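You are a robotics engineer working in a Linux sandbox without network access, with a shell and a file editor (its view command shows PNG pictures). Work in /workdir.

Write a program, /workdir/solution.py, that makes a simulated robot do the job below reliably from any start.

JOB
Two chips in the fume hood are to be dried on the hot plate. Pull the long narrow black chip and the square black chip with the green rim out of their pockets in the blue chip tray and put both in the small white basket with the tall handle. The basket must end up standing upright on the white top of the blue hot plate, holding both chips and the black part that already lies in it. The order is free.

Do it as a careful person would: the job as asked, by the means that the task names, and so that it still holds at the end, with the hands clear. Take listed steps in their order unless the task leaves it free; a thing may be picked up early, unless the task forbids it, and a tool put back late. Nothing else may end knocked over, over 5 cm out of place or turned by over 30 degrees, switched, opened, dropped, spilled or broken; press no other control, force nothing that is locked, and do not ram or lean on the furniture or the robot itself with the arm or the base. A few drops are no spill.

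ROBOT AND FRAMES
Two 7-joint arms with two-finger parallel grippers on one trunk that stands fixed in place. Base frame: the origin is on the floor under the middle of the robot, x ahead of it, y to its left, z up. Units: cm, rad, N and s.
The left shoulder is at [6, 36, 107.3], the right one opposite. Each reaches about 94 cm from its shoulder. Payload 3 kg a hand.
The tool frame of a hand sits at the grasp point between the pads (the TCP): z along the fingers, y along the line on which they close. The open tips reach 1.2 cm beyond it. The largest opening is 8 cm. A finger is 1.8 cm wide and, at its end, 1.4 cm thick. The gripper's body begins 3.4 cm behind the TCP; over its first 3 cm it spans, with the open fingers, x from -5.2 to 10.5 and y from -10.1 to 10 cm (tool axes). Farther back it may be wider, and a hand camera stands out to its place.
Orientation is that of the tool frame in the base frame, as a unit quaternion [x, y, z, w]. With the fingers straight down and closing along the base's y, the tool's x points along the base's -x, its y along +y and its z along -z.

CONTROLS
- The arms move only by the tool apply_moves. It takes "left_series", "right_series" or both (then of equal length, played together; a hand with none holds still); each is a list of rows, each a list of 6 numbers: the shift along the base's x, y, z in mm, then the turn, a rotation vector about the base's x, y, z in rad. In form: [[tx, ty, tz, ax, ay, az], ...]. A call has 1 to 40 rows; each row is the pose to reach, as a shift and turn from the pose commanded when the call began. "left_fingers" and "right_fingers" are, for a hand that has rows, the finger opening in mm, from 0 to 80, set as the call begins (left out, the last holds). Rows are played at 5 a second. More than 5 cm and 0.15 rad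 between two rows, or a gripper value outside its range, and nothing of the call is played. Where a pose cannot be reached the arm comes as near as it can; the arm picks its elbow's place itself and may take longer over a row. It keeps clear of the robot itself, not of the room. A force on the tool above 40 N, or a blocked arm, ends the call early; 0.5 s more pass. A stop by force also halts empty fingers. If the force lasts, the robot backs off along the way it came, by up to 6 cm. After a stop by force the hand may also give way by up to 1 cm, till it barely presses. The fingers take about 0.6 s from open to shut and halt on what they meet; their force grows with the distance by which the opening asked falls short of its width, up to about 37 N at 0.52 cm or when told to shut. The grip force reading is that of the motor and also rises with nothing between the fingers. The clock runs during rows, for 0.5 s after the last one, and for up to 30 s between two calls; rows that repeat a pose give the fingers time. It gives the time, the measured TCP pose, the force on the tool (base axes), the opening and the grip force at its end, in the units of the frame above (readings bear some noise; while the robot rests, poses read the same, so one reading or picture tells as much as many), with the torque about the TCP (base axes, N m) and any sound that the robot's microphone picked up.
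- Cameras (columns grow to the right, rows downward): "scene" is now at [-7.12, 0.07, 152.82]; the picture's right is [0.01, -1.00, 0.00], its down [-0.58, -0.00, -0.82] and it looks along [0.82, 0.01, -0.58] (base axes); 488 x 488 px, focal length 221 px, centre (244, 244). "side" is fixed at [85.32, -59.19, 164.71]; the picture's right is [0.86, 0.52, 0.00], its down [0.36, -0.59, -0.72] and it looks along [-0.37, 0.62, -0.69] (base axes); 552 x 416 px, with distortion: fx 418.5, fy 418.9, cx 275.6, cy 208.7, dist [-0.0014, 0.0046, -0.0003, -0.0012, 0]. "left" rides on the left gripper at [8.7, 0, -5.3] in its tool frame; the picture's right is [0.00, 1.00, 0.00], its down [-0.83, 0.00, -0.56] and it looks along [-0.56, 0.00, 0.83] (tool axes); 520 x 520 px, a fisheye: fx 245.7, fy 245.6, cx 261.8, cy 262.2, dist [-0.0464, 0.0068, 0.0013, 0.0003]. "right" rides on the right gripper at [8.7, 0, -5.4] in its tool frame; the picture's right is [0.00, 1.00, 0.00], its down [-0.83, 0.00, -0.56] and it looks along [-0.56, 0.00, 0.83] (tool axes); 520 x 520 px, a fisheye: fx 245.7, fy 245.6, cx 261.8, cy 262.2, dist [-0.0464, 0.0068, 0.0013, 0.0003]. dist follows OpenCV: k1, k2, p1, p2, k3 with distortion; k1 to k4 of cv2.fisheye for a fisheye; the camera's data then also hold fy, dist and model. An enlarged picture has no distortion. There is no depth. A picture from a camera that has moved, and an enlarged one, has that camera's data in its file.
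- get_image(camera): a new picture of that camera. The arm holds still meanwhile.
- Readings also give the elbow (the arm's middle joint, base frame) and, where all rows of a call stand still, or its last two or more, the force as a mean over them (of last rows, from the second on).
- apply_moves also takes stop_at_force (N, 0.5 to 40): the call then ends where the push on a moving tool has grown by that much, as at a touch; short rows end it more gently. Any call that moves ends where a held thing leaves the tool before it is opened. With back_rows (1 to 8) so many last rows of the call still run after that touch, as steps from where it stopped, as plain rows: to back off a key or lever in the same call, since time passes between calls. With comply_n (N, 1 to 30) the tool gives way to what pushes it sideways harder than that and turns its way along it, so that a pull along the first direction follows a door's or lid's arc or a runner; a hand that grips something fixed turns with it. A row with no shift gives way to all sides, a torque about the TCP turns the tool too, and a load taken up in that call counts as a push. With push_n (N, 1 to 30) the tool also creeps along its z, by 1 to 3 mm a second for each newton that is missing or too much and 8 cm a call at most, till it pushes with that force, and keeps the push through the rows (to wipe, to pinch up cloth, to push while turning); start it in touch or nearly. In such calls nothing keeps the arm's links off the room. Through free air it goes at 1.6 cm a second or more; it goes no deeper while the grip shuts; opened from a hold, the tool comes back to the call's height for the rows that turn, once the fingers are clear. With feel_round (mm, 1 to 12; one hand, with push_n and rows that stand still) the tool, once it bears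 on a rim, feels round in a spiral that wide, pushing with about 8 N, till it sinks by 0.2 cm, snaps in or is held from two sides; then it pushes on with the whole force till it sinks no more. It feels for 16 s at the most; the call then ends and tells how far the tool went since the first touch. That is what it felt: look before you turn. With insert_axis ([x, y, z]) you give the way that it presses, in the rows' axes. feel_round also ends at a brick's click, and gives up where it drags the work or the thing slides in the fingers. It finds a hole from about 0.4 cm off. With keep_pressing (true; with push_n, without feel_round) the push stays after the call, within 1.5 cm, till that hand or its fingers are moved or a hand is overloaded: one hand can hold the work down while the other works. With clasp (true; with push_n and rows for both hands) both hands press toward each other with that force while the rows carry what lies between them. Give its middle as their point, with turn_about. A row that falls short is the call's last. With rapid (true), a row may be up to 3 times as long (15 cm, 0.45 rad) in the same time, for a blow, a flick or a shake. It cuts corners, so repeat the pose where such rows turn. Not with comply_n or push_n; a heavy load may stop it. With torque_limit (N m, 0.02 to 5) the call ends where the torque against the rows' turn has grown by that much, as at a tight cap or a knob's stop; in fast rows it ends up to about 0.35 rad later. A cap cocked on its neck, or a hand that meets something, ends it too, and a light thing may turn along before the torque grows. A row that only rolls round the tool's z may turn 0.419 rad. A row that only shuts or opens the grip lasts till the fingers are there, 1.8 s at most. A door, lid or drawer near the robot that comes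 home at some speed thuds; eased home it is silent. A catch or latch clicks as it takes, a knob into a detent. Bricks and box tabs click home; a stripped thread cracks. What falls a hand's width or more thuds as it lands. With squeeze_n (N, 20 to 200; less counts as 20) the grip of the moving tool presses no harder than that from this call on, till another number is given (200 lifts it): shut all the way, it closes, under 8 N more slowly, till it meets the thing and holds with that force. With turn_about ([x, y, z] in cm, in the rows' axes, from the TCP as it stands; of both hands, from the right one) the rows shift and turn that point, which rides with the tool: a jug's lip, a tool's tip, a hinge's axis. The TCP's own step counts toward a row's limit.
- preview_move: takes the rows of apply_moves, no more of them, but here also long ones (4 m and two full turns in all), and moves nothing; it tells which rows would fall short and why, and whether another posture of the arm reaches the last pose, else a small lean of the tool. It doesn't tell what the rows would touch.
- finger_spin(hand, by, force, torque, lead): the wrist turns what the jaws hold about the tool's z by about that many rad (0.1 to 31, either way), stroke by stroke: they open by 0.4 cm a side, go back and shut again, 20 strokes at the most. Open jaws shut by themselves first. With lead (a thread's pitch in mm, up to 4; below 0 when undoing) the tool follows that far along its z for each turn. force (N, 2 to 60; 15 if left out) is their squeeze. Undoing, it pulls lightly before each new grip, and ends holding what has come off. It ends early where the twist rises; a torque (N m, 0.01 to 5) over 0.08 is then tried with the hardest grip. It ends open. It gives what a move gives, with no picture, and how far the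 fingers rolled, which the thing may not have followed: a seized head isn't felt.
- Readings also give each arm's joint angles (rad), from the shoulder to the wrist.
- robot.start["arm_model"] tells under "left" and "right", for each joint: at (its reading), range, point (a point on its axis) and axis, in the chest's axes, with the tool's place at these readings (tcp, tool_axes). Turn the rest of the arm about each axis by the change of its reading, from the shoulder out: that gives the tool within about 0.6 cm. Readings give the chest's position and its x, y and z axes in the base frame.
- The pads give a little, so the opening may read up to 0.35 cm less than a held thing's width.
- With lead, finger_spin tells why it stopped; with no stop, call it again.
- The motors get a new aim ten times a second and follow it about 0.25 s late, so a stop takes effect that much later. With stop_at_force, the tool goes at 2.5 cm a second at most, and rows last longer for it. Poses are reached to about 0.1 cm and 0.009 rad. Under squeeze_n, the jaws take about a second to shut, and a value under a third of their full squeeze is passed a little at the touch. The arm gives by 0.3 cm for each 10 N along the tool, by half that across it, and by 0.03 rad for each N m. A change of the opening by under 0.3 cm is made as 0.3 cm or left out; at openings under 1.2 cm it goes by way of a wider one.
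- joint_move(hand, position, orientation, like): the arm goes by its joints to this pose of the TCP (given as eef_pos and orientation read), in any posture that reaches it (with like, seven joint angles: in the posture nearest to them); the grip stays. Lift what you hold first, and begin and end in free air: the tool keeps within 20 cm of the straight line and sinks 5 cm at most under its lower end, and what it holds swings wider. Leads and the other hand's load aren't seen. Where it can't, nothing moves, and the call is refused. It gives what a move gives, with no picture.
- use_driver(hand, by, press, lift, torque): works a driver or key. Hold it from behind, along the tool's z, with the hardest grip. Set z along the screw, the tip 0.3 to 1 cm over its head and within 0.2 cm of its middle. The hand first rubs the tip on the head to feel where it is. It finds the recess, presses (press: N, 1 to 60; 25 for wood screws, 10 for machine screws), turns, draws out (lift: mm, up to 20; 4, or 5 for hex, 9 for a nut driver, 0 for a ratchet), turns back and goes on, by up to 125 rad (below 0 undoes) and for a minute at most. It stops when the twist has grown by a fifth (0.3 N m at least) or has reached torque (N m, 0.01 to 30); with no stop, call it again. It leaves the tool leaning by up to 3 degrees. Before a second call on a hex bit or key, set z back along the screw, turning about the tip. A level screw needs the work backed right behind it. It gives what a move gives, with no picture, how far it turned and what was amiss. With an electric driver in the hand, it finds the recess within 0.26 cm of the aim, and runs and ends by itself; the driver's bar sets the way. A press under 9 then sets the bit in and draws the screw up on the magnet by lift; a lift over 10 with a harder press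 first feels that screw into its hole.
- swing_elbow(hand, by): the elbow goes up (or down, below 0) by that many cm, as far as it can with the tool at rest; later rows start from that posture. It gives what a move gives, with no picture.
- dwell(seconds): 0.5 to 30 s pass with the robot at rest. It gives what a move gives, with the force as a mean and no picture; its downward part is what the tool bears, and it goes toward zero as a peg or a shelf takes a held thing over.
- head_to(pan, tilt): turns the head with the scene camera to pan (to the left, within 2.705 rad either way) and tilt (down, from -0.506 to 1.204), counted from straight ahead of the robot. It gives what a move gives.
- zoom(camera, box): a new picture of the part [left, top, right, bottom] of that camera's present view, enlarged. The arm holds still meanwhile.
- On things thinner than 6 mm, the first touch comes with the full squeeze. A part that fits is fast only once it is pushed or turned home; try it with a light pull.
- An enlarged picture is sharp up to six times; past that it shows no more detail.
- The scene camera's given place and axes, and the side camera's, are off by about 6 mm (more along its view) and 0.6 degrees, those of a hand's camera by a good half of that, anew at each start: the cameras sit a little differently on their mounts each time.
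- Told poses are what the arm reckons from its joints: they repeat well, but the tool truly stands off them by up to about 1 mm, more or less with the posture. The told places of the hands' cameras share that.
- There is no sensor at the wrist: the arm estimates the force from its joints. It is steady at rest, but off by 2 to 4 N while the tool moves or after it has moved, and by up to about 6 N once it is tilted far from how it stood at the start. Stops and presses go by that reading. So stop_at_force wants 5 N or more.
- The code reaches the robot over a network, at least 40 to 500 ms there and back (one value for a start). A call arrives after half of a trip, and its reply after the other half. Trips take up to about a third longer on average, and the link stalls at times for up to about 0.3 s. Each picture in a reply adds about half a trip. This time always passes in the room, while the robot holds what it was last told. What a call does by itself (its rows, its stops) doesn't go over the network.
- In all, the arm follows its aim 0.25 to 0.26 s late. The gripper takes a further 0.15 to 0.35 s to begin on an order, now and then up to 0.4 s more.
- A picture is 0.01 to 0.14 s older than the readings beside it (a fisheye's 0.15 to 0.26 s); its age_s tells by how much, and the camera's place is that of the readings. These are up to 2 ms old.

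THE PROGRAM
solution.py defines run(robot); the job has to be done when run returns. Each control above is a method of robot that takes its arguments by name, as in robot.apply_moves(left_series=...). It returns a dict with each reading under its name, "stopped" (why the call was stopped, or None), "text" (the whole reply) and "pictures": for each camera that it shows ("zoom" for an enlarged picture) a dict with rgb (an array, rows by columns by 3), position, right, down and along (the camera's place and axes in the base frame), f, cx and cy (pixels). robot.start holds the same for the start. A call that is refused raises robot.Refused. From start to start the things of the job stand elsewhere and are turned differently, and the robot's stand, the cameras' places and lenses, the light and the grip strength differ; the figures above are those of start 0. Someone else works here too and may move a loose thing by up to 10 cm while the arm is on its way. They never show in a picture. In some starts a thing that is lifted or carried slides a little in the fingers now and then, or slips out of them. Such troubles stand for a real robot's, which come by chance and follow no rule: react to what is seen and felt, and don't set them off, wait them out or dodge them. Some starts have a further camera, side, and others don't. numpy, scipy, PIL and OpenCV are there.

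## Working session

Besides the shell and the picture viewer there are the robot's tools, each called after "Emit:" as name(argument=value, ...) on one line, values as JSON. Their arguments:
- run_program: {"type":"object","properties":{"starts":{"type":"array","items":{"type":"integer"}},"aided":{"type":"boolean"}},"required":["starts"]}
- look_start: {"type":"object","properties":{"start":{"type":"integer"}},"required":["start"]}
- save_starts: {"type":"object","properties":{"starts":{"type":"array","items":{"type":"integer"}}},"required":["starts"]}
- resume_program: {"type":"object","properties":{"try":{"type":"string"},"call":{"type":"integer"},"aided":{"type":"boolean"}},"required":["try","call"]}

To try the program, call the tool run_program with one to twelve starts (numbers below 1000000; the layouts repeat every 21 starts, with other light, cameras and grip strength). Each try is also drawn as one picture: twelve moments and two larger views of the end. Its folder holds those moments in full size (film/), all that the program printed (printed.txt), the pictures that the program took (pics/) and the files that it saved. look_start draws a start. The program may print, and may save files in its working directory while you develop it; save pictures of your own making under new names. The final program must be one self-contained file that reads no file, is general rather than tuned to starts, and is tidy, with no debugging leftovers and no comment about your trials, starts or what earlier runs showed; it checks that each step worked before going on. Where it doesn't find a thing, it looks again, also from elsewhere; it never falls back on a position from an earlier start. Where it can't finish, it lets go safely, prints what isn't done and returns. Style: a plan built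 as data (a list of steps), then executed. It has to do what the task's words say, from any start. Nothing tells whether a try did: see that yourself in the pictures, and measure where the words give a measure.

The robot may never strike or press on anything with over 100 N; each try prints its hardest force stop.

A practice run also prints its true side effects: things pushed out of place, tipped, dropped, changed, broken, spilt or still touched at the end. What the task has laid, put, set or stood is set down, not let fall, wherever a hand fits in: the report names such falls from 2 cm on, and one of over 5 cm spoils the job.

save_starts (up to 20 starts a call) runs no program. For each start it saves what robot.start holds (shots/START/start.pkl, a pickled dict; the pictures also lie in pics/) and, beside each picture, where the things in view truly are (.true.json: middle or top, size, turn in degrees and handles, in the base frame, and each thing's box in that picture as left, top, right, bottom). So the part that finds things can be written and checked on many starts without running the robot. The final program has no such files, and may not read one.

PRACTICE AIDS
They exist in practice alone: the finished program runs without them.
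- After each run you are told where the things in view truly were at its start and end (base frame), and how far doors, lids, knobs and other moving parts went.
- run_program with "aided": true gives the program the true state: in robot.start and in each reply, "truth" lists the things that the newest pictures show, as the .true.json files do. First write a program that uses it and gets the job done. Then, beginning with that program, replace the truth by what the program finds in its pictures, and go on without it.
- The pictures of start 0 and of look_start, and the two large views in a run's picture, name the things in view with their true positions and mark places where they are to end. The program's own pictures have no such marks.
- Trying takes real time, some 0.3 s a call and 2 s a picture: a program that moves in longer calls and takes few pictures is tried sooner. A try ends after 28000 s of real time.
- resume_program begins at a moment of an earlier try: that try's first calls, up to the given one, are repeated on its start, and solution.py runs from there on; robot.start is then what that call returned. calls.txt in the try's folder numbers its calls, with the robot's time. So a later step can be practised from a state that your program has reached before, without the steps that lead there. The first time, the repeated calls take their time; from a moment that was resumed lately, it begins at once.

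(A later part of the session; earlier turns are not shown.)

```bash
cd /workdir; ls; wc -l src/*; cat runs/010_start42/dev.log | head -150
```

```text
build.py
dev
feas.py
feas2.py
kin0.py
kin1.py
lib0.py
m2.py
meas.py
opt.py
opt2.py
opt3.py
pics
runs
sheet.py
shots
solution.py
src
start0
tools.py
   98 src/a_head.py
  168 src/b_arm.py
  118 src/c_motion.py
  182 src/d_vision.py
   87 src/e_scene.py
  198 src/f_plan.py
  113 src/g_eyes.py
  221 src/h_job.py
 1185 total
      truth long chip [62.7, -7.2, 88.5] -35.0 tilt 6
      truth dipping basket [65.6, -30.6, 95.2] -19.0 tilt 0
      truth ball grid chip [57.5, -11.0, 88.1] -90.0 tilt 0
  1 apply l t=2.1 [24.0, 21.25, 126.59] F [-0.7, 0.3, 0.5] w 7.99 g 0.1   
  2 apply l t=4.5 [21.94, 41.92, 113.98] F [1.5, 0.5, -0.4] w 7.99 g 0.0   
  3 apply r t=6.9 [24.01, -29.73, 129.82] F [-0.1, 0.9, -0.3] w 7.99 g 0.1   
  4 apply r t=9.0 [21.98, -41.94, 113.96] F [-0.4, 1.5, -0.2] w 7.99 g 0.0   
    survey {'hot ': ([69.6, 22.4, 97.0, -0.8], [-0.4, 0.4]), 'tray': ([60.8, -6.1, 87.5, 0.0], None), 'bask': ([65.5, -30.4, 87.5, -18.8], [-0.1, 0.1]), 'squa': ([58.1, -11.1, 87.9, 0.0], [0.6, -0.1]), 'long': ([63.5, -7.2, 87.9, 148.1], [0.8, 0.0])}
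## Step: check the head's camera against a hand's
    route right (0, 20, 0) margin 1.00 [ 0.73  0.22 -0.35  1.87 -0.09  0.74  0.46] cpu 2
  13 joint r t=17.5 [26.41, -35.81, 113.66] F [0.2, -0.6, 0.0] w 7.99 g 0.0   
      truth power module [65.5, -30.6, 88.6] -19.0 tilt 0
      truth chip tray [60.0, -6.0, 87.8] -90.0 tilt 0
  14 joint r t=19.2 [30.21, -27.68, 110.92] F [-0.1, 0.6, -0.9] w 7.99 g 0.1   
  15 joint r t=21.8 [49.38, -18.02, 106.18] F [0.9, 1.0, 0.4] w 7.99 g 0.1   
  16 joint r t=23.5 [68.18, -11.21, 108.27] F [-0.1, 0.0, -0.4] w 7.99 g 0.0   
    measure right square chip found None ERR None
    route right (0, 40, 0) margin 1.00 [ 0.03  0.17  0.04  2.01 -0.2   0.27  0.24] cpu 3
  18 joint r t=26.2 [71.63, -17.39, 108.85] F [1.9, 0.5, -1.7] w 7.99 g 0.0   
  19 joint r t=27.5 [74.1, -23.84, 109.93] F [-0.4, 0.1, -0.6] w 7.99 g 0.0   
  20 joint r t=28.8 [75.55, -30.36, 111.42] F [-0.5, 0.2, -1.0] w 7.99 g 0.0   
    measure right basket found None ERR None
  22 joint r t=32.0 [60.32, -33.02, 108.33] F [-0.2, 1.0, -0.4] w 7.99 g 0.0   
  23 joint r t=34.0 [31.7, -37.12, 105.22] F [0.2, 0.3, 0.0] w 7.99 g 0.0   
  24 joint r t=35.8 [27.23, -40.08, 111.05] F [-0.2, -0.2, -0.6] w 7.99 g 0.0   
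  25 joint r t=37.5 [22.0, -41.93, 113.98] F [0.0, 0.6, -1.0] w 7.99 g 0.1   
    survey {'hot ': ([69.1, 22.4, 97.0, -0.4], [-0.9, 0.4]), 'tray': ([60.4, -6.1, 87.5, 0.4], None), 'bask': ([65.2, -30.4, 87.5, -18.0], [-0.3, 0.1]), 'squa': ([57.7, -11.1, 87.9, 0.8], [0.2, -0.1]), 'long': ([63.1, -7.1, 87.9, 147.8], [0.4, 0.1])}
## Step: lay the square chip in the basket
    route right (90, 0, False) margin 1.00 [-0.5   0.52  1.14  1.96 -0.56  1.02 -0.69] cpu 8
  30 joint r t=45.3 [30.2, -40.15, 114.01] F [-0.6, -0.3, -0.1] w 7.99 g 0.1   
  31 joint r t=47.0 [39.03, -32.96, 108.01] F [-0.2, 1.0, -0.7] w 7.99 g 0.0   
  32 joint r t=48.4 [47.16, -27.82, 103.02] F [0.6, 2.0, -0.4] w 7.99 g 0.1   
  33 joint r t=51.2 [57.67, -5.94, 98.09] F [0.1, 0.8, -0.1] w 7.99 g 0.1   
  34 apply r t=53.2 [57.67, -5.94, 98.09] F [0.1, 1.1, 0.0] w 4.59 g 0.1 {'right_fingers': 46.0}  
    measure right square chip found [ 57.51 -11.29  87.9   -0.75] ERR [ 0.01 -0.29 -0.75]
  36 apply r t=55.6 [57.42, -9.92, 91.12] F [0.1, 0.9, 0.4] w 4.59 g 0.0   
  37 apply r t=57.2 [57.55, -9.83, 89.65] F [-0.2, -0.5, -0.4] w 4.59 g 0.0 {'stop_at_force': 8}  
  38 apply r t=58.5 [57.54, -9.85, 89.48] F [-0.3, -0.4, -0.5] w 4.59 g 0.0   
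  39 apply r t=59.9 [57.55, -9.86, 89.42] F [-1.0, -0.4, 1.6] w 4.59 g 0.0   
  40 apply r t=60.9 [57.56, -9.85, 89.42] F [-0.7, -0.4, 1.6] w 4.59 g 0.1   
      truth long chip [62.8, -7.1, 88.5] -37.0 tilt 6
      truth ball grid chip [57.5, -10.9, 88.1] -90.0 tilt 0
      truth chip tray [60.2, -5.9, 87.8] -90.0 tilt 0
  41 apply r t=63.4 [57.56, -9.81, 89.41] F [-0.3, 0.1, 2.6] w 3.4 g 19.1 {'right_fingers': 0.0}  
      truth long chip [62.9, -7.2, 88.5] -37.0 tilt 6
      truth ball grid chip [57.6, -10.9, 88.1] -90.0 tilt 0
  42 apply r t=64.5 [57.51, -9.77, 89.94] F [0.3, 0.7, 1.1] w 2.21 g 0.0  stopped in row 3 (right hand): the held thing left the tool; the commanded pose is now the measured one 
  43 apply r t=66.1 [57.52, -9.79, 89.92] F [0.5, 1.1, 0.4] w 4.03 g 0.0 {'right_fingers': 40.0}  
  44 apply r t=67.9 [57.5, -9.77, 94.9] F [-0.3, 0.6, -0.9] w 4.03 g 0.1   
## Setback: the right hand did not get through: stopped in row 3 (right hand): the held thing left the tool; the commanded pose is now the measured one
  45 joint r t=70.8 [48.2, -27.49, 98.49] F [-0.1, 1.3, 0.0] w 4.03 g 0.0   
  46 joint r t=72.9 [35.77, -39.21, 112.84] F [0.0, 0.8, 0.1] w 4.03 g 0.0   
  47 joint r t=75.0 [21.99, -42.01, 114.06] F [2.2, 0.1, -0.7] w 4.03 g 0.0   
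    survey {'hot ': ([69.0, 22.4, 97.0, -0.4], [-1.0, 0.4]), 'tray': ([60.5, -5.9, 87.5, 0.4], None), 'bask': ([65.2, -30.4, 87.5, -18.0], [-0.3, 0.1]), 'squa': ([57.8, -11.1, 87.9, 0.8], [0.2, -0.2]), 'long': ([63.3, -7.1, 87.9, 138.8], [0.4, 0.1])}
## Step: lay the square chip in the basket
    route right (90, 0, False) margin 1.00 [-0.5   0.52  1.13  1.96 -0.56  1.02 -0.69] cpu 13
  52 joint r t=81.8 [32.9, -36.06, 118.88] F [0.6, 0.4, -0.8] w 4.03 g 0.1   
  53 joint r t=83.7 [41.88, -17.56, 114.47] F [-1.4, 0.6, -0.7] w 4.03 g 0.1   
  54 joint r t=85.6 [50.74, -1.52, 108.78] F [0.6, 0.5, -0.2] w 4.03 g 0.1   
  55 joint r t=88.1 [57.74, -5.9, 98.13] F [-0.5, 1.0, -0.1] w 4.03 g 0.1   
  56 apply r t=89.8 [57.73, -5.82, 98.15] F [-0.1, 0.2, 0.8] w 4.62 g 0.0 {'right_fingers': 46.0}  
    measure right square chip found [ 57.57 -11.23  87.9    0.39] ERR [-0.03 -0.33  0.39]
  58 apply r t=92.1 [57.58, -9.78, 91.03] F [0.4, 0.9, 0.3] w 4.62 g 0.1   
  59 apply r t=94.5 [57.61, -9.76, 89.72] F [0.6, -0.6, 0.0] w 4.62 g 0.0 {'stop_at_force': 8}  
  60 apply r t=95.9 [57.61, -9.79, 89.48] F [0.6, 0.8, 0.0] w 4.62 g 0.0   
      truth long chip [62.9, -7.2, 88.5] -38.0 tilt 6
  61 apply r t=97.2 [57.62, -9.82, 89.43] F [0.9, 0.9, 2.3] w 4.62 g 0.1   
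  62 apply r t=98.2 [57.62, -9.82, 89.43] F [1.0, 0.8, 2.7] w 4.62 g 0.0   
      truth long chip [62.8, -7.2, 88.5] -39.0 tilt 6
      truth chip tray [60.1, -5.9, 87.8] -90.0 tilt 0
  63 apply r t=100.8 [57.61, -9.81, 89.42] F [0.9, 0.6, 3.2] w 3.4 g 19.4 {'right_fingers': 0.0}  
      truth ball grid chip [57.5, -10.9, 88.1] -90.0 tilt 0
  64 apply r t=101.9 [57.58, -9.79, 89.86] F [0.1, 0.5, -0.1] w 2.21 g 0.0  stopped in row 3 (right hand): the held thing left the tool; the commanded pose is now the measured one 
  65 apply r t=103.7 [57.59, -9.81, 89.86] F [-0.2, 1.0, -0.1] w 4.03 g 0.0 {'right_fingers': 40.0}  
  66 apply r t=105.5 [57.59, -9.83, 94.82] F [0.8, 0.6, -0.6] w 4.03 g 0.1   
## Setback: the right hand did not get through: stopped in row 3 (right hand): the held thing left the tool; the commanded pose is now the measured one
  67 joint r t=108.3 [48.21, -27.54, 98.56] F [-0.1, 1.4, 0.4] w 4.03 g 0.2   
  68 joint r t=110.4 [35.63, -39.31, 112.85] F [0.0, 1.4, -1.0] w 4.03 g 0.0   
  69 joint r t=112.3 [21.98, -42.05, 114.01] F [0.9, 0.0, 0.1] w 4.03 g 0.0   
    survey {'hot ': ([69.1, 22.4, 97.0, -0.4], [-0.9, 0.4]), 'tray': ([60.4, -5.8, 87.5, 0.4], None), 'bask': ([65.2, -30.4, 87.5, -18.0], [-0.3, 0.1]), 'squa': ([57.8, -11.0, 87.9, 0.4], [0.3, -0.1]), 'long': ([63.2, -7.1, 87.9, 138.8], [0.4, 0.1])}
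## Step: lay the square chip in the basket
    route right (90, 0, False) margin 1.00 [-0.5   0.52  1.13  1.96 -0.56  1.02 -0.68] cpu 17
  74 joint r t=119.3 [32.86, -36.06, 118.92] F [-0.4, 0.1, -0.1] w 4.03 g 0.1   
  75 joint r t=121.2 [41.91, -17.58, 114.57] F [-0.1, 0.9, -0.3] w 4.03 g 0.0   
  76 joint r t=123.3 [50.73, -1.45, 108.78] F [0.0, 0.1, 0.4] w 4.03 g 0.0   
  77 joint r t=125.0 [57.79, -5.8, 98.16] F [0.7, 0.0, -1.0] w 4.03 g 0.0   
  78 apply r t=126.6 [57.79, -5.82, 98.16] F [0.5, 0.2, -1.0] w 4.65 g 0.1 {'right_fingers': 46.0}  
    measure right square chip found [ 57.55 -11.21  87.9    0.75] ERR [ 0.05 -0.31  0.75]
  80 apply r t=128.8 [57.46, -9.84, 91.07] F [0.2, 0.5, 0.7] w 4.65 g 0.1   
  81 apply r t=130.3 [57.57, -9.71, 89.6] F [0.2, 0.0, 0.0] w 4.65 g 0.0 {'stop_at_force': 8}  
  82 apply r t=131.7 [57.59, -9.7, 89.47] F [0.6, -0.1, 0.3] w 4.65 g 0.1   
      truth long chip [62.8, -7.1, 88.5] -39.0 tilt 6
      truth chip tray [60.0, -5.9, 87.8] -90.0 tilt 0
  83 apply r t=133.1 [57.54, -9.73, 89.42] F [0.5, -0.3, 4.5] w 4.65 g 0.0   
      truth chip tray [60.0, -5.8, 87.8] -90.0 tilt 0
  84 apply r t=134.1 [57.54, -9.73, 89.43] F [1.0, 0.3, 2.2] w 4.65 g 0.0   
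  85 apply r t=136.7 [57.55, -9.73, 89.43] F [1.5, 0.4, -0.2] w 3.4 g 19.1 {'right_fingers': 0.0}  
  86 apply r t=137.7 [57.49, -9.67, 89.84] F [0.1, 0.0, -0.9] w 2.74 g 0.0  stopped in row 3 (right hand): the held thing left the tool; the commanded pose is now the measured one 
  87 apply r t=139.5 [57.51, -9.69, 89.86] F [0.5, -0.3, -0.6] w 4.03 g 0.1 {'right_fingers': 40.0}  
  88 apply r t=141.3 [57.51, -9.65, 94.76] F [1.3, 0.1, -0.4] w 4.03 g 0.1   
## Setback: the right hand did not get through: stopped in row 3 (right hand): the held thing left the tool; the commanded pose is now the measured one
  89 joint r t=144.8 [48.24, -27.3, 98.52] F [1.2, 0.5, 0.1] w 4.03 g 0.0   
  90 joint r t=147.6 [35.77, -39.26, 112.82] F [-0.3, 0.1, -0.1] w 4.03 g 0.0   
  91 joint r t=149.5 [22.04, -41.94, 113.98] F [0.8, -0.5, 0.4] w 4.03 g 0.0   
    survey {'hot ': ([69.0, 22.4, 97.0, -0.4], [-1.0, 0.4]), 'tray': ([60.4, -5.8, 87.5, 0.8], None), 'bask': ([65.2, -30.4, 87.5, -17.6], [-0.3, 0.1]), 'squa': ([57.8, -11.0, 87.9, 1.1], [0.3, -0.1]), 'long': ([63.2, -7.1, 87.9, 136.9], [0.4, -0.0])}
## Step: lay the square chip in the basket
    route right (90, 0, False) margin 1.00 [-0.5   0.52  1.13  1.96 -0.56  1.02 -0.7 ] cpu 22
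  96 joint r t=157.2 [32.87, -36.08, 118.81] F [1.8, 0.9, -0.9] w 4.03 g 0.0   
  97 joint r t=158.9 [41.83, -17.53, 114.32] F [1.3, 0.7, -0.5] w 4.03 g 0.0   
  98 joint r t=160.9 [50.58, -1.46, 108.7] F [0.1, -0.1, -0.1] w 4.03 g 0.0   
  99 joint r t=163.3 [57.64, -5.83, 98.14] F [1.4, 1.5, -1.2] w 4.03 g 0.0   
  100 apply r t=165.1 [57.64, -5.84, 98.14] F [1.2, 1.6, -1.5] w 4.65 g 0.2 {'right_fingers': 46.0}  
    measure right square chip found [ 57.55 -11.25  87.9    0.75] ERR [ 0.05 -0.35  0.75]
  102 apply r t=167.3 [57.49, -9.73, 91.07] F [-0.1, 1.2, 0.0] w 4.65 g 0.0   
  103 apply r t=169.1 [57.48, -9.71, 89.63] F [-0.3, 0.2, -0.4] w 4.65 g 0.0 {'stop_at_force': 8}  
  104 apply r t=170.4 [57.52, -9.71, 89.48] F [0.0, 0.2, -0.8] w 4.65 g 0.1   
      truth ball grid chip [57.6, -10.9, 88.1] -90.0 tilt 0
  105 apply r t=171.9 [57.51, -9.71, 89.41] F [-0.4, 0.6, 4.1] w 4.65 g 0.4   
      truth long chip [62.9, -7.1, 88.5] -39.0 tilt 6
  106 apply r t=172.9 [57.52, -9.71, 89.41] F [0.0, 0.6, 2.6] w 4.65 g 0.6   
      truth long chip [63.2, -7.2, 88.5] -37.0 tilt 6
      truth ball grid chip [57.5, -11.0, 88.1] -90.0 tilt 0
      truth chip tray [60.6, -5.8, 87.8] -90.0 tilt 0
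  107 apply r t=175.4 [57.53, -9.7, 89.41] F [0.1, 0.7, 2.6] w 3.4 g 18.3 {'right_fingers': 0.0}  
      truth long chip [63.3, -7.0, 88.5] -21.0 tilt 14
      truth ball grid chip [57.7, -11.1, 88.1] -91.0 tilt 0
  108 apply r t=176.6 [57.55, -9.7, 89.81] F [0.8, -0.7, -0.2] w 2.08 g 0.0  stopped in row 3 (right hand): the held thing left the tool; the commanded pose is now the measured one 
  109 apply r t=178.4 [57.53, -9.7, 89.82] F [0.9, -0.7, -0.4] w 4.03 g 0.1 {'right_fingers': 40.0}  
  110 apply r t=180.3 [57.54, -9.75, 94.8] F [1.5, 1.5, -1.4] w 4.03 g 0.0   
## Setback: the right hand did not get through: stopped in row 3 (right hand): the held thing left the tool; the commanded pose is now the measured one
  111 joint r t=183.0 [48.54, -26.8, 99.22] F [0.8, 1.5, -0.1] w 4.03 g 0.0   
  112 joint r t=185.9 [35.28, -39.73, 112.63] F [0.1, 0.6, -0.7] w 4.03 g 0.1   
  113 joint r t=187.8 [22.05, -42.0, 113.98] F [0.2, -0.1, 0.2] w 4.03 g 0.0   
    survey {'hot ': ([69.0, 22.4, 97.0, -0.4], [-1.0, 0.4]), 'tray': ([61.0, -5.8, 87.5, 0.4], None), 'bask': ([65.2, -30.4, 87.5, -18.4], [-0.3, 0.2]), 'squa': ([57.9, -11.2, 87.9, -1.1], [0.2, -0.1]), 'long': ([63.6, -7.0, 87.9, 160.1], [0.3, 0.0])}
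## Step: lay the square chip in the basket
    route right (90, 0, False) margin 1.00 [-0.5   0.52  1.13  1.95 -0.56  1.02 -0.66] cpu 26
  118 joint r t=195.2 [32.91, -36.04, 118.91] F [0.6, 0.0, -0.2] w 4.03 g 0.0   
  119 joint r t=197.0 [41.92, -17.49, 114.48] F [1.2, 0.9, -0.7] w 4.03 g 0.0   
  120 joint r t=198.9 [50.86, -1.47, 108.75] F [0.2, 0.4, -0.5] w 4.03 g 0.1   
  121 joint r t=200.7 [57.95, -6.07, 98.1] F [1.2, -0.3, 0.1] w 4.03 g 0.0   
  122 apply r t=202.4 [57.96, -6.13, 98.09] F [0.3, 0.4, 0.1] w 4.62 g 0.1 {'right_fingers': 46.0}  
    measure right square chip found [ 57.66 -11.47  87.9   -0.75] ERR [-0.04 -0.37  0.25]
  124 apply r t=205.4 [57.75, -9.81, 91.12] F [-0.4, -0.2, -1.4] w 4.62 g 0.0   
  125 apply r t=207.0 [57.72, -10.04, 89.64] F [0.2, -0.5, -0.3] w 4.62 g 0.1 {'stop_at_force': 8}  
  126 apply r t=208.4 [57.76, -10.04, 89.44] F [0.1, -0.2, 0.4] w 4.62 g 0.1   
  127 apply r t=209.8 [57.79, -10.03, 89.42] F [-1.1, -0.7, 4.6] w 4.59 g 0.1   
  128 apply r t=210.7 [57.8, -10.02, 89.43] F [-0.9, -0.4, 2.9] w 4.59 g 0.0   
      truth long chip [62.5, -6.9, 88.3] -18.0 tilt 0
      truth ball grid chip [56.2, -11.0, 88.1] -91.0 tilt 0
      truth chip tray [59.6, -5.8, 87.8] -91.0 tilt 0
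```

```bash
cd /workdir; cat src/a_head.py src/b_arm.py src/c_motion.py
```

```text
"""Put the two chips into the dipping basket and stand the basket on the hot plate.

The basket is first stood where a hand can reach into it past its handle, then the
chips are laid in, and then it is carried onto the plate.  The head camera finds the
things, and a hand's camera measures each of them again just before it is touched.

Lengths are in cm and angles in degrees.  A thing's stand is (x, y, z, yaw), with z at
its underside; the basket's yaw points at its handle.  A hand's pose is (x, y, z,
heading, tilt): with tilt 0 the fingers point straight down and close across the
heading, and a tilt swings their tips towards the heading.
"""
import itertools
from dataclasses import dataclass, field, replace
from typing import Callable

import cv2
import numpy as np
from scipy import ndimage
from scipy.spatial.transform import Rotation

HANDS = ("left", "right")
BASKET, SQUARE, LONG, PLATE, TRAY = "basket", "square chip", "long chip", "hot plate", "tray"

BENCH_Z = 87.5
PLATE_Z = 97.0
SASH_Z = 142.0
POCKET_Z = BENCH_Z + 0.4
RIM_HEIGHT = 3.95
TAB = np.array([3.25, 0.0, 14.3])      # where the basket's handle is gripped
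TIP = 1.2                              # the finger tips lie this far beyond the TCP

UP = np.array([0.0, 0.0, 1.0])
FINGERS_DOWN = np.diag([-1.0, 1.0, -1.0])


class Setback(Exception):
    """A step went wrong in a way that calls for a new look and a new attempt."""


# ---------------------------------------------------------------- geometry

def turn(axis, angle):
    """Rotation matrices about unit axes (..., 3) by angles (...) in rad."""
    axis, angle = np.asarray(axis, float), np.asarray(angle, float)[..., None, None]
    cross = np.cross(np.eye(3), axis[..., None, :])
    return np.eye(3) + np.sin(angle) * cross + (1 - np.cos(angle)) * cross @ cross


def yawed(degrees):
    return turn(UP, np.radians(degrees))


def wrap(degrees, period=360.0):
    return (degrees + period / 2) % period - period / 2


def apart(a, b):
    """The distance of two points or stands, seen from above."""
    return float(np.hypot(a[0] - b[0], a[1] - b[1]))


def placed(stands, points):
    """Points (m, 3) of a thing in the base frame, for stands (..., 4)."""
    stands = np.asarray(stands, float)
    return stands[..., None, :3] + np.asarray(points, float) @ yawed(-stands[..., 3])


def corners(low, high):
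    return np.array(list(itertools.product(*zip(low, high))), float)


def tool_axes(pose):
    pose = np.asarray(pose, float)
    return yawed(pose[..., 3]) @ turn([0, -1, 0], np.radians(pose[..., 4])) @ FINGERS_DOWN


def make_pose(point, heading, tilt=0.0, tool_point=(0, 0, 0)):
    """The pose that brings tool_point (tool axes) to point."""
    pose = np.array([*point[:3], heading, tilt], float)
    pose[:3] -= tool_axes(pose) @ np.asarray(tool_point, float)
    return pose


def shifted(pose, up=0.0, back=0.0, ahead=0.0):
    """The pose raised, drawn back along the fingers, and moved along its heading."""
    heading, tilt = np.radians(pose[3:])
    ahead, up = ahead - back * np.sin(tilt), up + back * np.cos(tilt)
    return pose + np.array([ahead * np.cos(heading), ahead * np.sin(heading), up, 0, 0])


def at_height(pose, z):
    return shifted(pose, up=z - pose[2])


def box_distance(points, low, high):
    """Signed distance of points (..., 3) from an axis-aligned box."""
    over = np.maximum(np.subtract(low, points), np.subtract(points, high))
    return np.linalg.norm(np.maximum(over, 0), axis=-1) + np.minimum(over.max(-1), 0)

# ---------------------------------------------------------------- the arm as a model

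# Balls (x, y, z, radius) in tool axes that cover the hand, its cameras and the wrist.
HAND_BALLS = np.array(
    [(0, y, -5.2, 2.1) for y in np.linspace(-8.4, 8.4, 9)]
    + [(0, y, -8.6, 2.6) for y in np.linspace(-8.0, 8.0, 7)]
    + [(-3.9, 0, -5.5, 1.9), (-3.9, 0, -7.4, 1.9), (4.0, 0, -8.6, 1.2), (6.3, 0, -7.6, 1.2),
       (9.1, 0, -6.5, 2.2), (0, 6.5, -13, 2.6), (0, -6.5, -13, 2.6)]
    + [(0, 0, z, 4.6) for z in (-14, -18, -22, -25.5)]
    + [(0, y, z, 1.1) for y in (-3.2, 3.2) for z in (0.1, -2.0)])


class ArmModel:
    """Kinematics for many postures at once; follows rows as the controller does."""

    def __init__(self, hand, reading):
        model = reading["arm_model"][hand]
        chest = np.array(reading["chest position"], float)
        self.side = 1.0 if hand == "left" else -1.0
        self.at, self.range = np.array(model["at"]), np.array(model["range"])
        self.points = np.array(model["point"]) + chest
        self.axes = np.array(model["axis"])
        self.axes /= np.linalg.norm(self.axes, axis=1, keepdims=True)
        self.tcp = np.array(model["tcp"]) + chest
        self.tool = Rotation.from_matrix(np.array(model["tool_axes"]).T).as_matrix()
        self.shoulder = self.points[0]

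    def forward(self, joints):
        """Joint points and axes, TCP and tool axes for joints (n, 7)."""
        turns = turn(self.axes, joints - self.at)
        rotation, shift = np.tile(np.eye(3), (len(joints), 1, 1)), np.zeros((len(joints), 3))
        points, axes = [], []
        for i, (point, axis) in enumerate(zip(self.points, self.axes)):
            points.append(rotation @ point + shift)
            axes.append(rotation @ axis)
            rotation = rotation @ turns[:, i]
            shift = points[-1] - rotation @ point
        return np.stack(points, 1), np.stack(axes, 1), rotation @ self.tcp + shift, rotation @ self.tool

    def solve(self, joints, poses, rounds=2):
        """Least-motion steps towards poses; gives the joints and the miss (cm)."""
        wanted = tool_axes(poses)
        for _ in range(rounds):
            points, axes, tcp, tool = self.forward(joints)
            twist = np.cross(tool, wanted, axis=1).sum(2) / 2
            error = np.hstack([(poses[:, :3] - tcp) / 100, twist])
            jacobian = np.concatenate([np.cross(axes, tcp[:, None] - points) / 100, axes], 2)
            square = jacobian.transpose(0, 2, 1) @ jacobian + 2e-5 * np.eye(6)
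            step = (jacobian @ np.linalg.solve(square, error[..., None]))[..., 0]
            joints = joints + step * (0.35 / np.maximum(np.abs(step).max(1, keepdims=True), 0.35))
        return joints, 100 * np.linalg.norm(error, axis=1)

    def balls(self, joints):
        """Centres (n, m, 3) and radii (m) of balls that cover the arm and the hand."""
        points, axes, tcp, tool = self.forward(joints)
        elbow, wrist = points[:, 3], points[:, 4]
        forearm, bulge = -self.side * axes[:, 4], -self.side * axes[:, 5]
        arm = [(points[:, 2], 6.5), (elbow + 5 * axes[:, 3], 6.5), (elbow - 5 * axes[:, 3], 6.5)]
        arm += [(wrist - back * forearm, 6.0) for back in range(0, 33, 4)]
        arm += [(wrist - back * forearm + out * bulge, 5.2) for back, out in ((0, 7.5), (6, 7), (12, 5), (18, 3))]
        hand = tcp[:, None] + HAND_BALLS[:, :3] @ tool.transpose(0, 2, 1)
        centres = np.concatenate([np.stack([c for c, _ in arm], 1), hand], 1)
        return centres, np.concatenate([[r for _, r in arm], HAND_BALLS[:, 3]])

    def margin(self, joints, obstacles):
        """The room that postures leave to obstacles and joint limits: 1 is ample, 0 too little."""
        centres, radii = self.balls(joints)
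        to_limits = np.minimum(joints - self.range[:, 0], self.range[:, 1] - joints).min(1)
        ease = (np.minimum(to_limits, joints[:, 3] - 0.6) - 0.08) / 0.25
        return np.min([np.minimum(ease, 1)] + [box.clearance(centres, radii) for box in obstacles], 0)

    def guesses(self, poses):
        """Rough postures (n, 6, 7) for poses (n, 5), with the elbow swung in and out."""
        bearing = -self.side * np.arctan2(poses[:, 1] - self.shoulder[1], poses[:, 0] - self.shoulder[0])
        roll = bearing + self.side * np.radians(wrap(poses[:, 3]))
        swing = np.linspace(-0.7, 1.3, 6)
        columns = (bearing[:, None] - 0.8 * swing, 0.3 + 0.3 * np.abs(swing), swing, 1.8, -0.4 * swing, 0.9,
                   roll[:, None])
        return np.stack(np.broadcast_arrays(*columns), -1)

    def follow(self, joints, paths, obstacles):
        """The margins of paths (n, k, 5) driven from joints; obstacles[i] holds for leg i."""
        joints, margin = np.array(joints, float), np.ones(len(paths))
        for leg, boxes in enumerate(obstacles):
            start, way = paths[:, leg], paths[:, leg + 1] - paths[:, leg]
            counts = np.maximum(np.abs(way[:, :3]).max(1) / 3, np.abs(way[:, 3:]).max(1) / 10).astype(int) + 1
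            for i in range(1, counts.max() + 1):
                on = np.flatnonzero((margin > 0) & (counts >= i))
                if len(on):
                    joints[on], miss = self.solve(joints[on], start[on] + way[on] * i / counts[on, None])
                    room = np.where(miss < 1.5, self.margin(joints[on], boxes), -1)
                    margin[on] = np.minimum(margin[on], room)
        return margin

    def enter(self, paths, obstacles):
        """For each path, the best posture to begin it in, and its margin from there."""
        firsts, which = np.unique(paths[:, 0], axis=0, return_inverse=True)
        guesses = self.guesses(firsts)
        count = guesses.shape[1]
        joints, miss = self.solve(guesses.reshape(-1, 7), np.repeat(firsts, count, 0), 12)
        margin = np.where(miss < 0.1, self.margin(joints, obstacles[0]), -1).reshape(-1, count)[which.ravel()]
        joints = joints.reshape(-1, count, 7)[which.ravel()]
        path, guess = np.nonzero(margin > 0)
        if len(path):
            driven = self.follow(joints[path, guess], paths[path], obstacles)
            margin[path, guess] = np.minimum(margin[path, guess], driven)
        best = (margin - 0.02 * np.abs(np.arange(count) - 2)).argmax(1)
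        return joints[np.arange(len(paths)), best], margin[np.arange(len(paths)), best]

    def passage(self, start, goal, obstacles):
        """A way by the joints, as postures at short intervals, or None if none is free.
        Two postures on the way are varied at random, and the best are kept."""
        random = np.random.default_rng(0)
        way, part = np.linspace(start, goal, 4), np.linspace(0, 1, 10)[1:, None]
        allowance = (0.1 - min(self.margin(start[None], obstacles)[0], 0)) * np.array([1, 0.9, 0.7, 0.4, 0.2])
        for spread in (0.0, 0.5, 0.5, 0.3, 0.3, 0.2, 0.1):
            ways = np.repeat(way[None], 120 if spread else 1, 0)
            ways[1:, 1:3] += spread * random.random((len(ways) - 1, 1, 1)) * random.normal(size=ways[1:, 1:3].shape)
            postures = ways[:, :-1, None] + part * np.diff(ways, axis=1)[:, :, None]
            margins = self.margin(postures.reshape(-1, 7), obstacles).reshape(len(ways), -1)
            margins[:, :len(allowance)] += allowance
            worst, length = margins.min(1), np.linalg.norm(np.diff(ways, axis=1), axis=2).sum(1)
            best = (worst + 2 * np.minimum(worst - 0.1, 0) + margins.mean(1) - 0.3 * length).argmax()
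            way = ways[best]
            if worst[best] > 0.9:
                break
        if worst[best] <= 0:
            return None
        return [q for a, b in zip(way, way[1:]) for q in np.linspace(a, b, int(np.abs(b - a).max() / 0.8) + 2)[1:]]


class Obstacle:
    """Something to be missed by least cm, and better by ample cm."""
    least, ample = 0.0, 2.0

    def distance(self, points):
        raise NotImplementedError

    def clearance(self, centres, radii):
        return ((self.distance(centres) - radii).min(1) - self.least) / (self.ample - self.least)


@dataclass
class Box(Obstacle):
    low: tuple
    high: tuple
    least: float = 1.0
    ample: float = 4.0
    stand: tuple = (0.0, 0.0, 0.0, 0.0)

    def distance(self, points):
        return box_distance((points - self.stand[:3]) @ yawed(self.stand[3]), self.low, self.high)


class Clutter(Obstacle):
    """Things as tall as glassware on the marked cells of a grid on the bench."""

    def __init__(self, marked, origin, step):
        self.origin, self.step, self.top = np.array(origin[:2]), step, BENCH_Z + 14
        self.gaps = ndimage.distance_transform_edt(~marked) * step if marked.any() else np.full(marked.shape, 99.0)

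    def distance(self, points):
        cells = (points[..., :2] - self.origin) / self.step
        nearest = np.clip(np.round(cells), 0, np.array(self.gaps.shape) - 1).astype(int)
        beyond = np.linalg.norm(cells - nearest, axis=-1) * self.step
        level = np.hypot(self.gaps[nearest[..., 0], nearest[..., 1]], beyond)
        return np.hypot(level, np.maximum(points[..., 2] - self.top, 0))


# ---------------------------------------------------------------- moving an arm

class Link:
    """The robot, with its newest readings."""

    def __init__(self, robot):
        self.robot, self.reading = robot, dict(robot.start)

    def call(self, control, **arguments):
        try:
            reply = getattr(self.robot, control)(**arguments)
        except self.robot.Refused as refusal:
            raise Setback(f"{control} was refused: {refusal}") from refusal
        self.reading.update(reply)
        return reply


class Arm:
    """One arm.  Each move is reckoned from the measured pose, so no error adds up."""

    def __init__(self, link, hand):
        self.link, self.hand = link, hand
        self.model = ArmModel(hand, link.reading)
        self.heading = 0.0
        self.rest_pose = np.array([22, 42 * self.model.side, 114, 0, 0])
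        self.rest_joints = self.model.solve(np.array([[0, -1, 0, 2.7, 0, 1.8, 0.0]]), self.rest_pose[None], 20)[0][0]

    def read(self, name):
        return np.array(self.link.reading[f"{self.hand}_{name}"], float)

    @property
    def axes(self):
        return Rotation.from_quat(self.read("orientation")).as_matrix()

    @property
    def pose(self):
        _, across, along = self.axes.T
        heading = self.heading + wrap(np.degrees(np.arctan2(-across[0], across[1])) - self.heading)
        tilt = np.degrees(np.arctan2(along @ yawed(heading)[:, 0], -along[2]))
        return np.array([*self.read("eef_pos"), heading, tilt])

    @property
    def opening(self):
        return float(self.read("gripper_width"))

    def play(self, rows, opening=None, **options):
        """Plays rows; gives why they were stopped, or None."""
        options[f"{self.hand}_series"] = np.asarray(rows, float).tolist()
        if opening is not None:
            options[f"{self.hand}_fingers"] = 10.0 * opening
        return self.link.call("apply_moves", **options)["stopped"]

    def glide(self, goal, stride, **options):
        """Goes straight towards a pose; gives why it was stopped, or None."""
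        start = self.pose
        way = goal - start
        count = int(max(np.linalg.norm(way[:3]) / stride, np.abs(way[3:]).sum() / min(2.5 * stride + 1, 7))) + 1
        poses = np.linspace(start, goal, count + 1)[1:]
        for part in np.array_split(poses, max(count // 39, int(np.abs(way[3:]).sum() // 120)) + 1):
            turns = Rotation.from_matrix(tool_axes(part) @ self.axes.T).as_rotvec()
            rows = np.hstack([10 * (part[:, :3] - self.read("eef_pos")), turns])
            stopped = self.play([*rows, rows[-1]], **options)
            self.heading = part[-1, 3]
            if stopped:
                return stopped
        return None

    def move(self, goal, stride=2.5, **options):
        stopped = self.glide(goal, stride, **options)
        miss = self.pose - goal
        if stopped or np.linalg.norm(miss[:3]) > 0.8 or np.abs(miss[3:]).max() > 4:
            raise Setback(f"the {self.hand} hand did not get through: {stopped or 'it fell short'}")

    def touch_down(self, depth, press):
        """Sinks in small steps, by depth at most, till the hand lags behind its aim.
        It then bears down by press cm of the arm's give.  Tells whether it touched."""
        start, sunk = self.pose[2], 0.0
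        while sunk < depth - 0.01:
            step = min(0.2, depth - sunk)
            stopped = self.play([[0, 0, -10 * step * part, 0, 0, 0] for part in (0.5, 1, 1)])
            if stopped:
                return True
            sunk += step
            lag = sunk - (start - self.pose[2])
            if lag > 0.11:
                self.play([[0, 0, 10 * (lag - press), 0, 0, 0]])
                return True
        return False

    def set_fingers(self, opening, **options):
        self.play(np.zeros((6 if opening == 0 else 3, 6)), opening, **options)

    def travel(self, joints, pose, obstacles):
        """Goes by the joints, round the obstacles, to a pose in the given posture."""
        way = self.model.passage(self.read("joint angles"), joints, obstacles)
        if way is None:
            raise Setback(f"the {self.hand} arm finds no free way")
        _, _, positions, axes = self.model.forward(np.array(way))
        positions[-1], axes[-1] = pose[:3], tool_axes(pose)
        for posture, position, orientation in zip(way, positions, Rotation.from_matrix(axes).as_quat()):
            stopped = self.link.call("joint_move", hand=self.hand, position=position.tolist(),
                                     orientation=orientation.tolist(), like=posture.tolist())["stopped"]
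            if stopped:
                raise Setback(f"the {self.hand} arm was stopped on its way: {stopped}")
        self.heading = pose[3]

    @property
    def resting(self):
        return np.linalg.norm(self.pose[:3] - self.rest_pose[:3]) < 1.5

    def back_out(self):
        """Draws the hand straight back out of the hood and on to its rest."""
        pose = self.pose
        pose[:2] = self.rest_pose[0] + 2, pose[1] + 0.3 * (self.rest_pose[1] - pose[1])
        self.glide(pose, 3)
        self.glide(self.rest_pose, 3.5)
```

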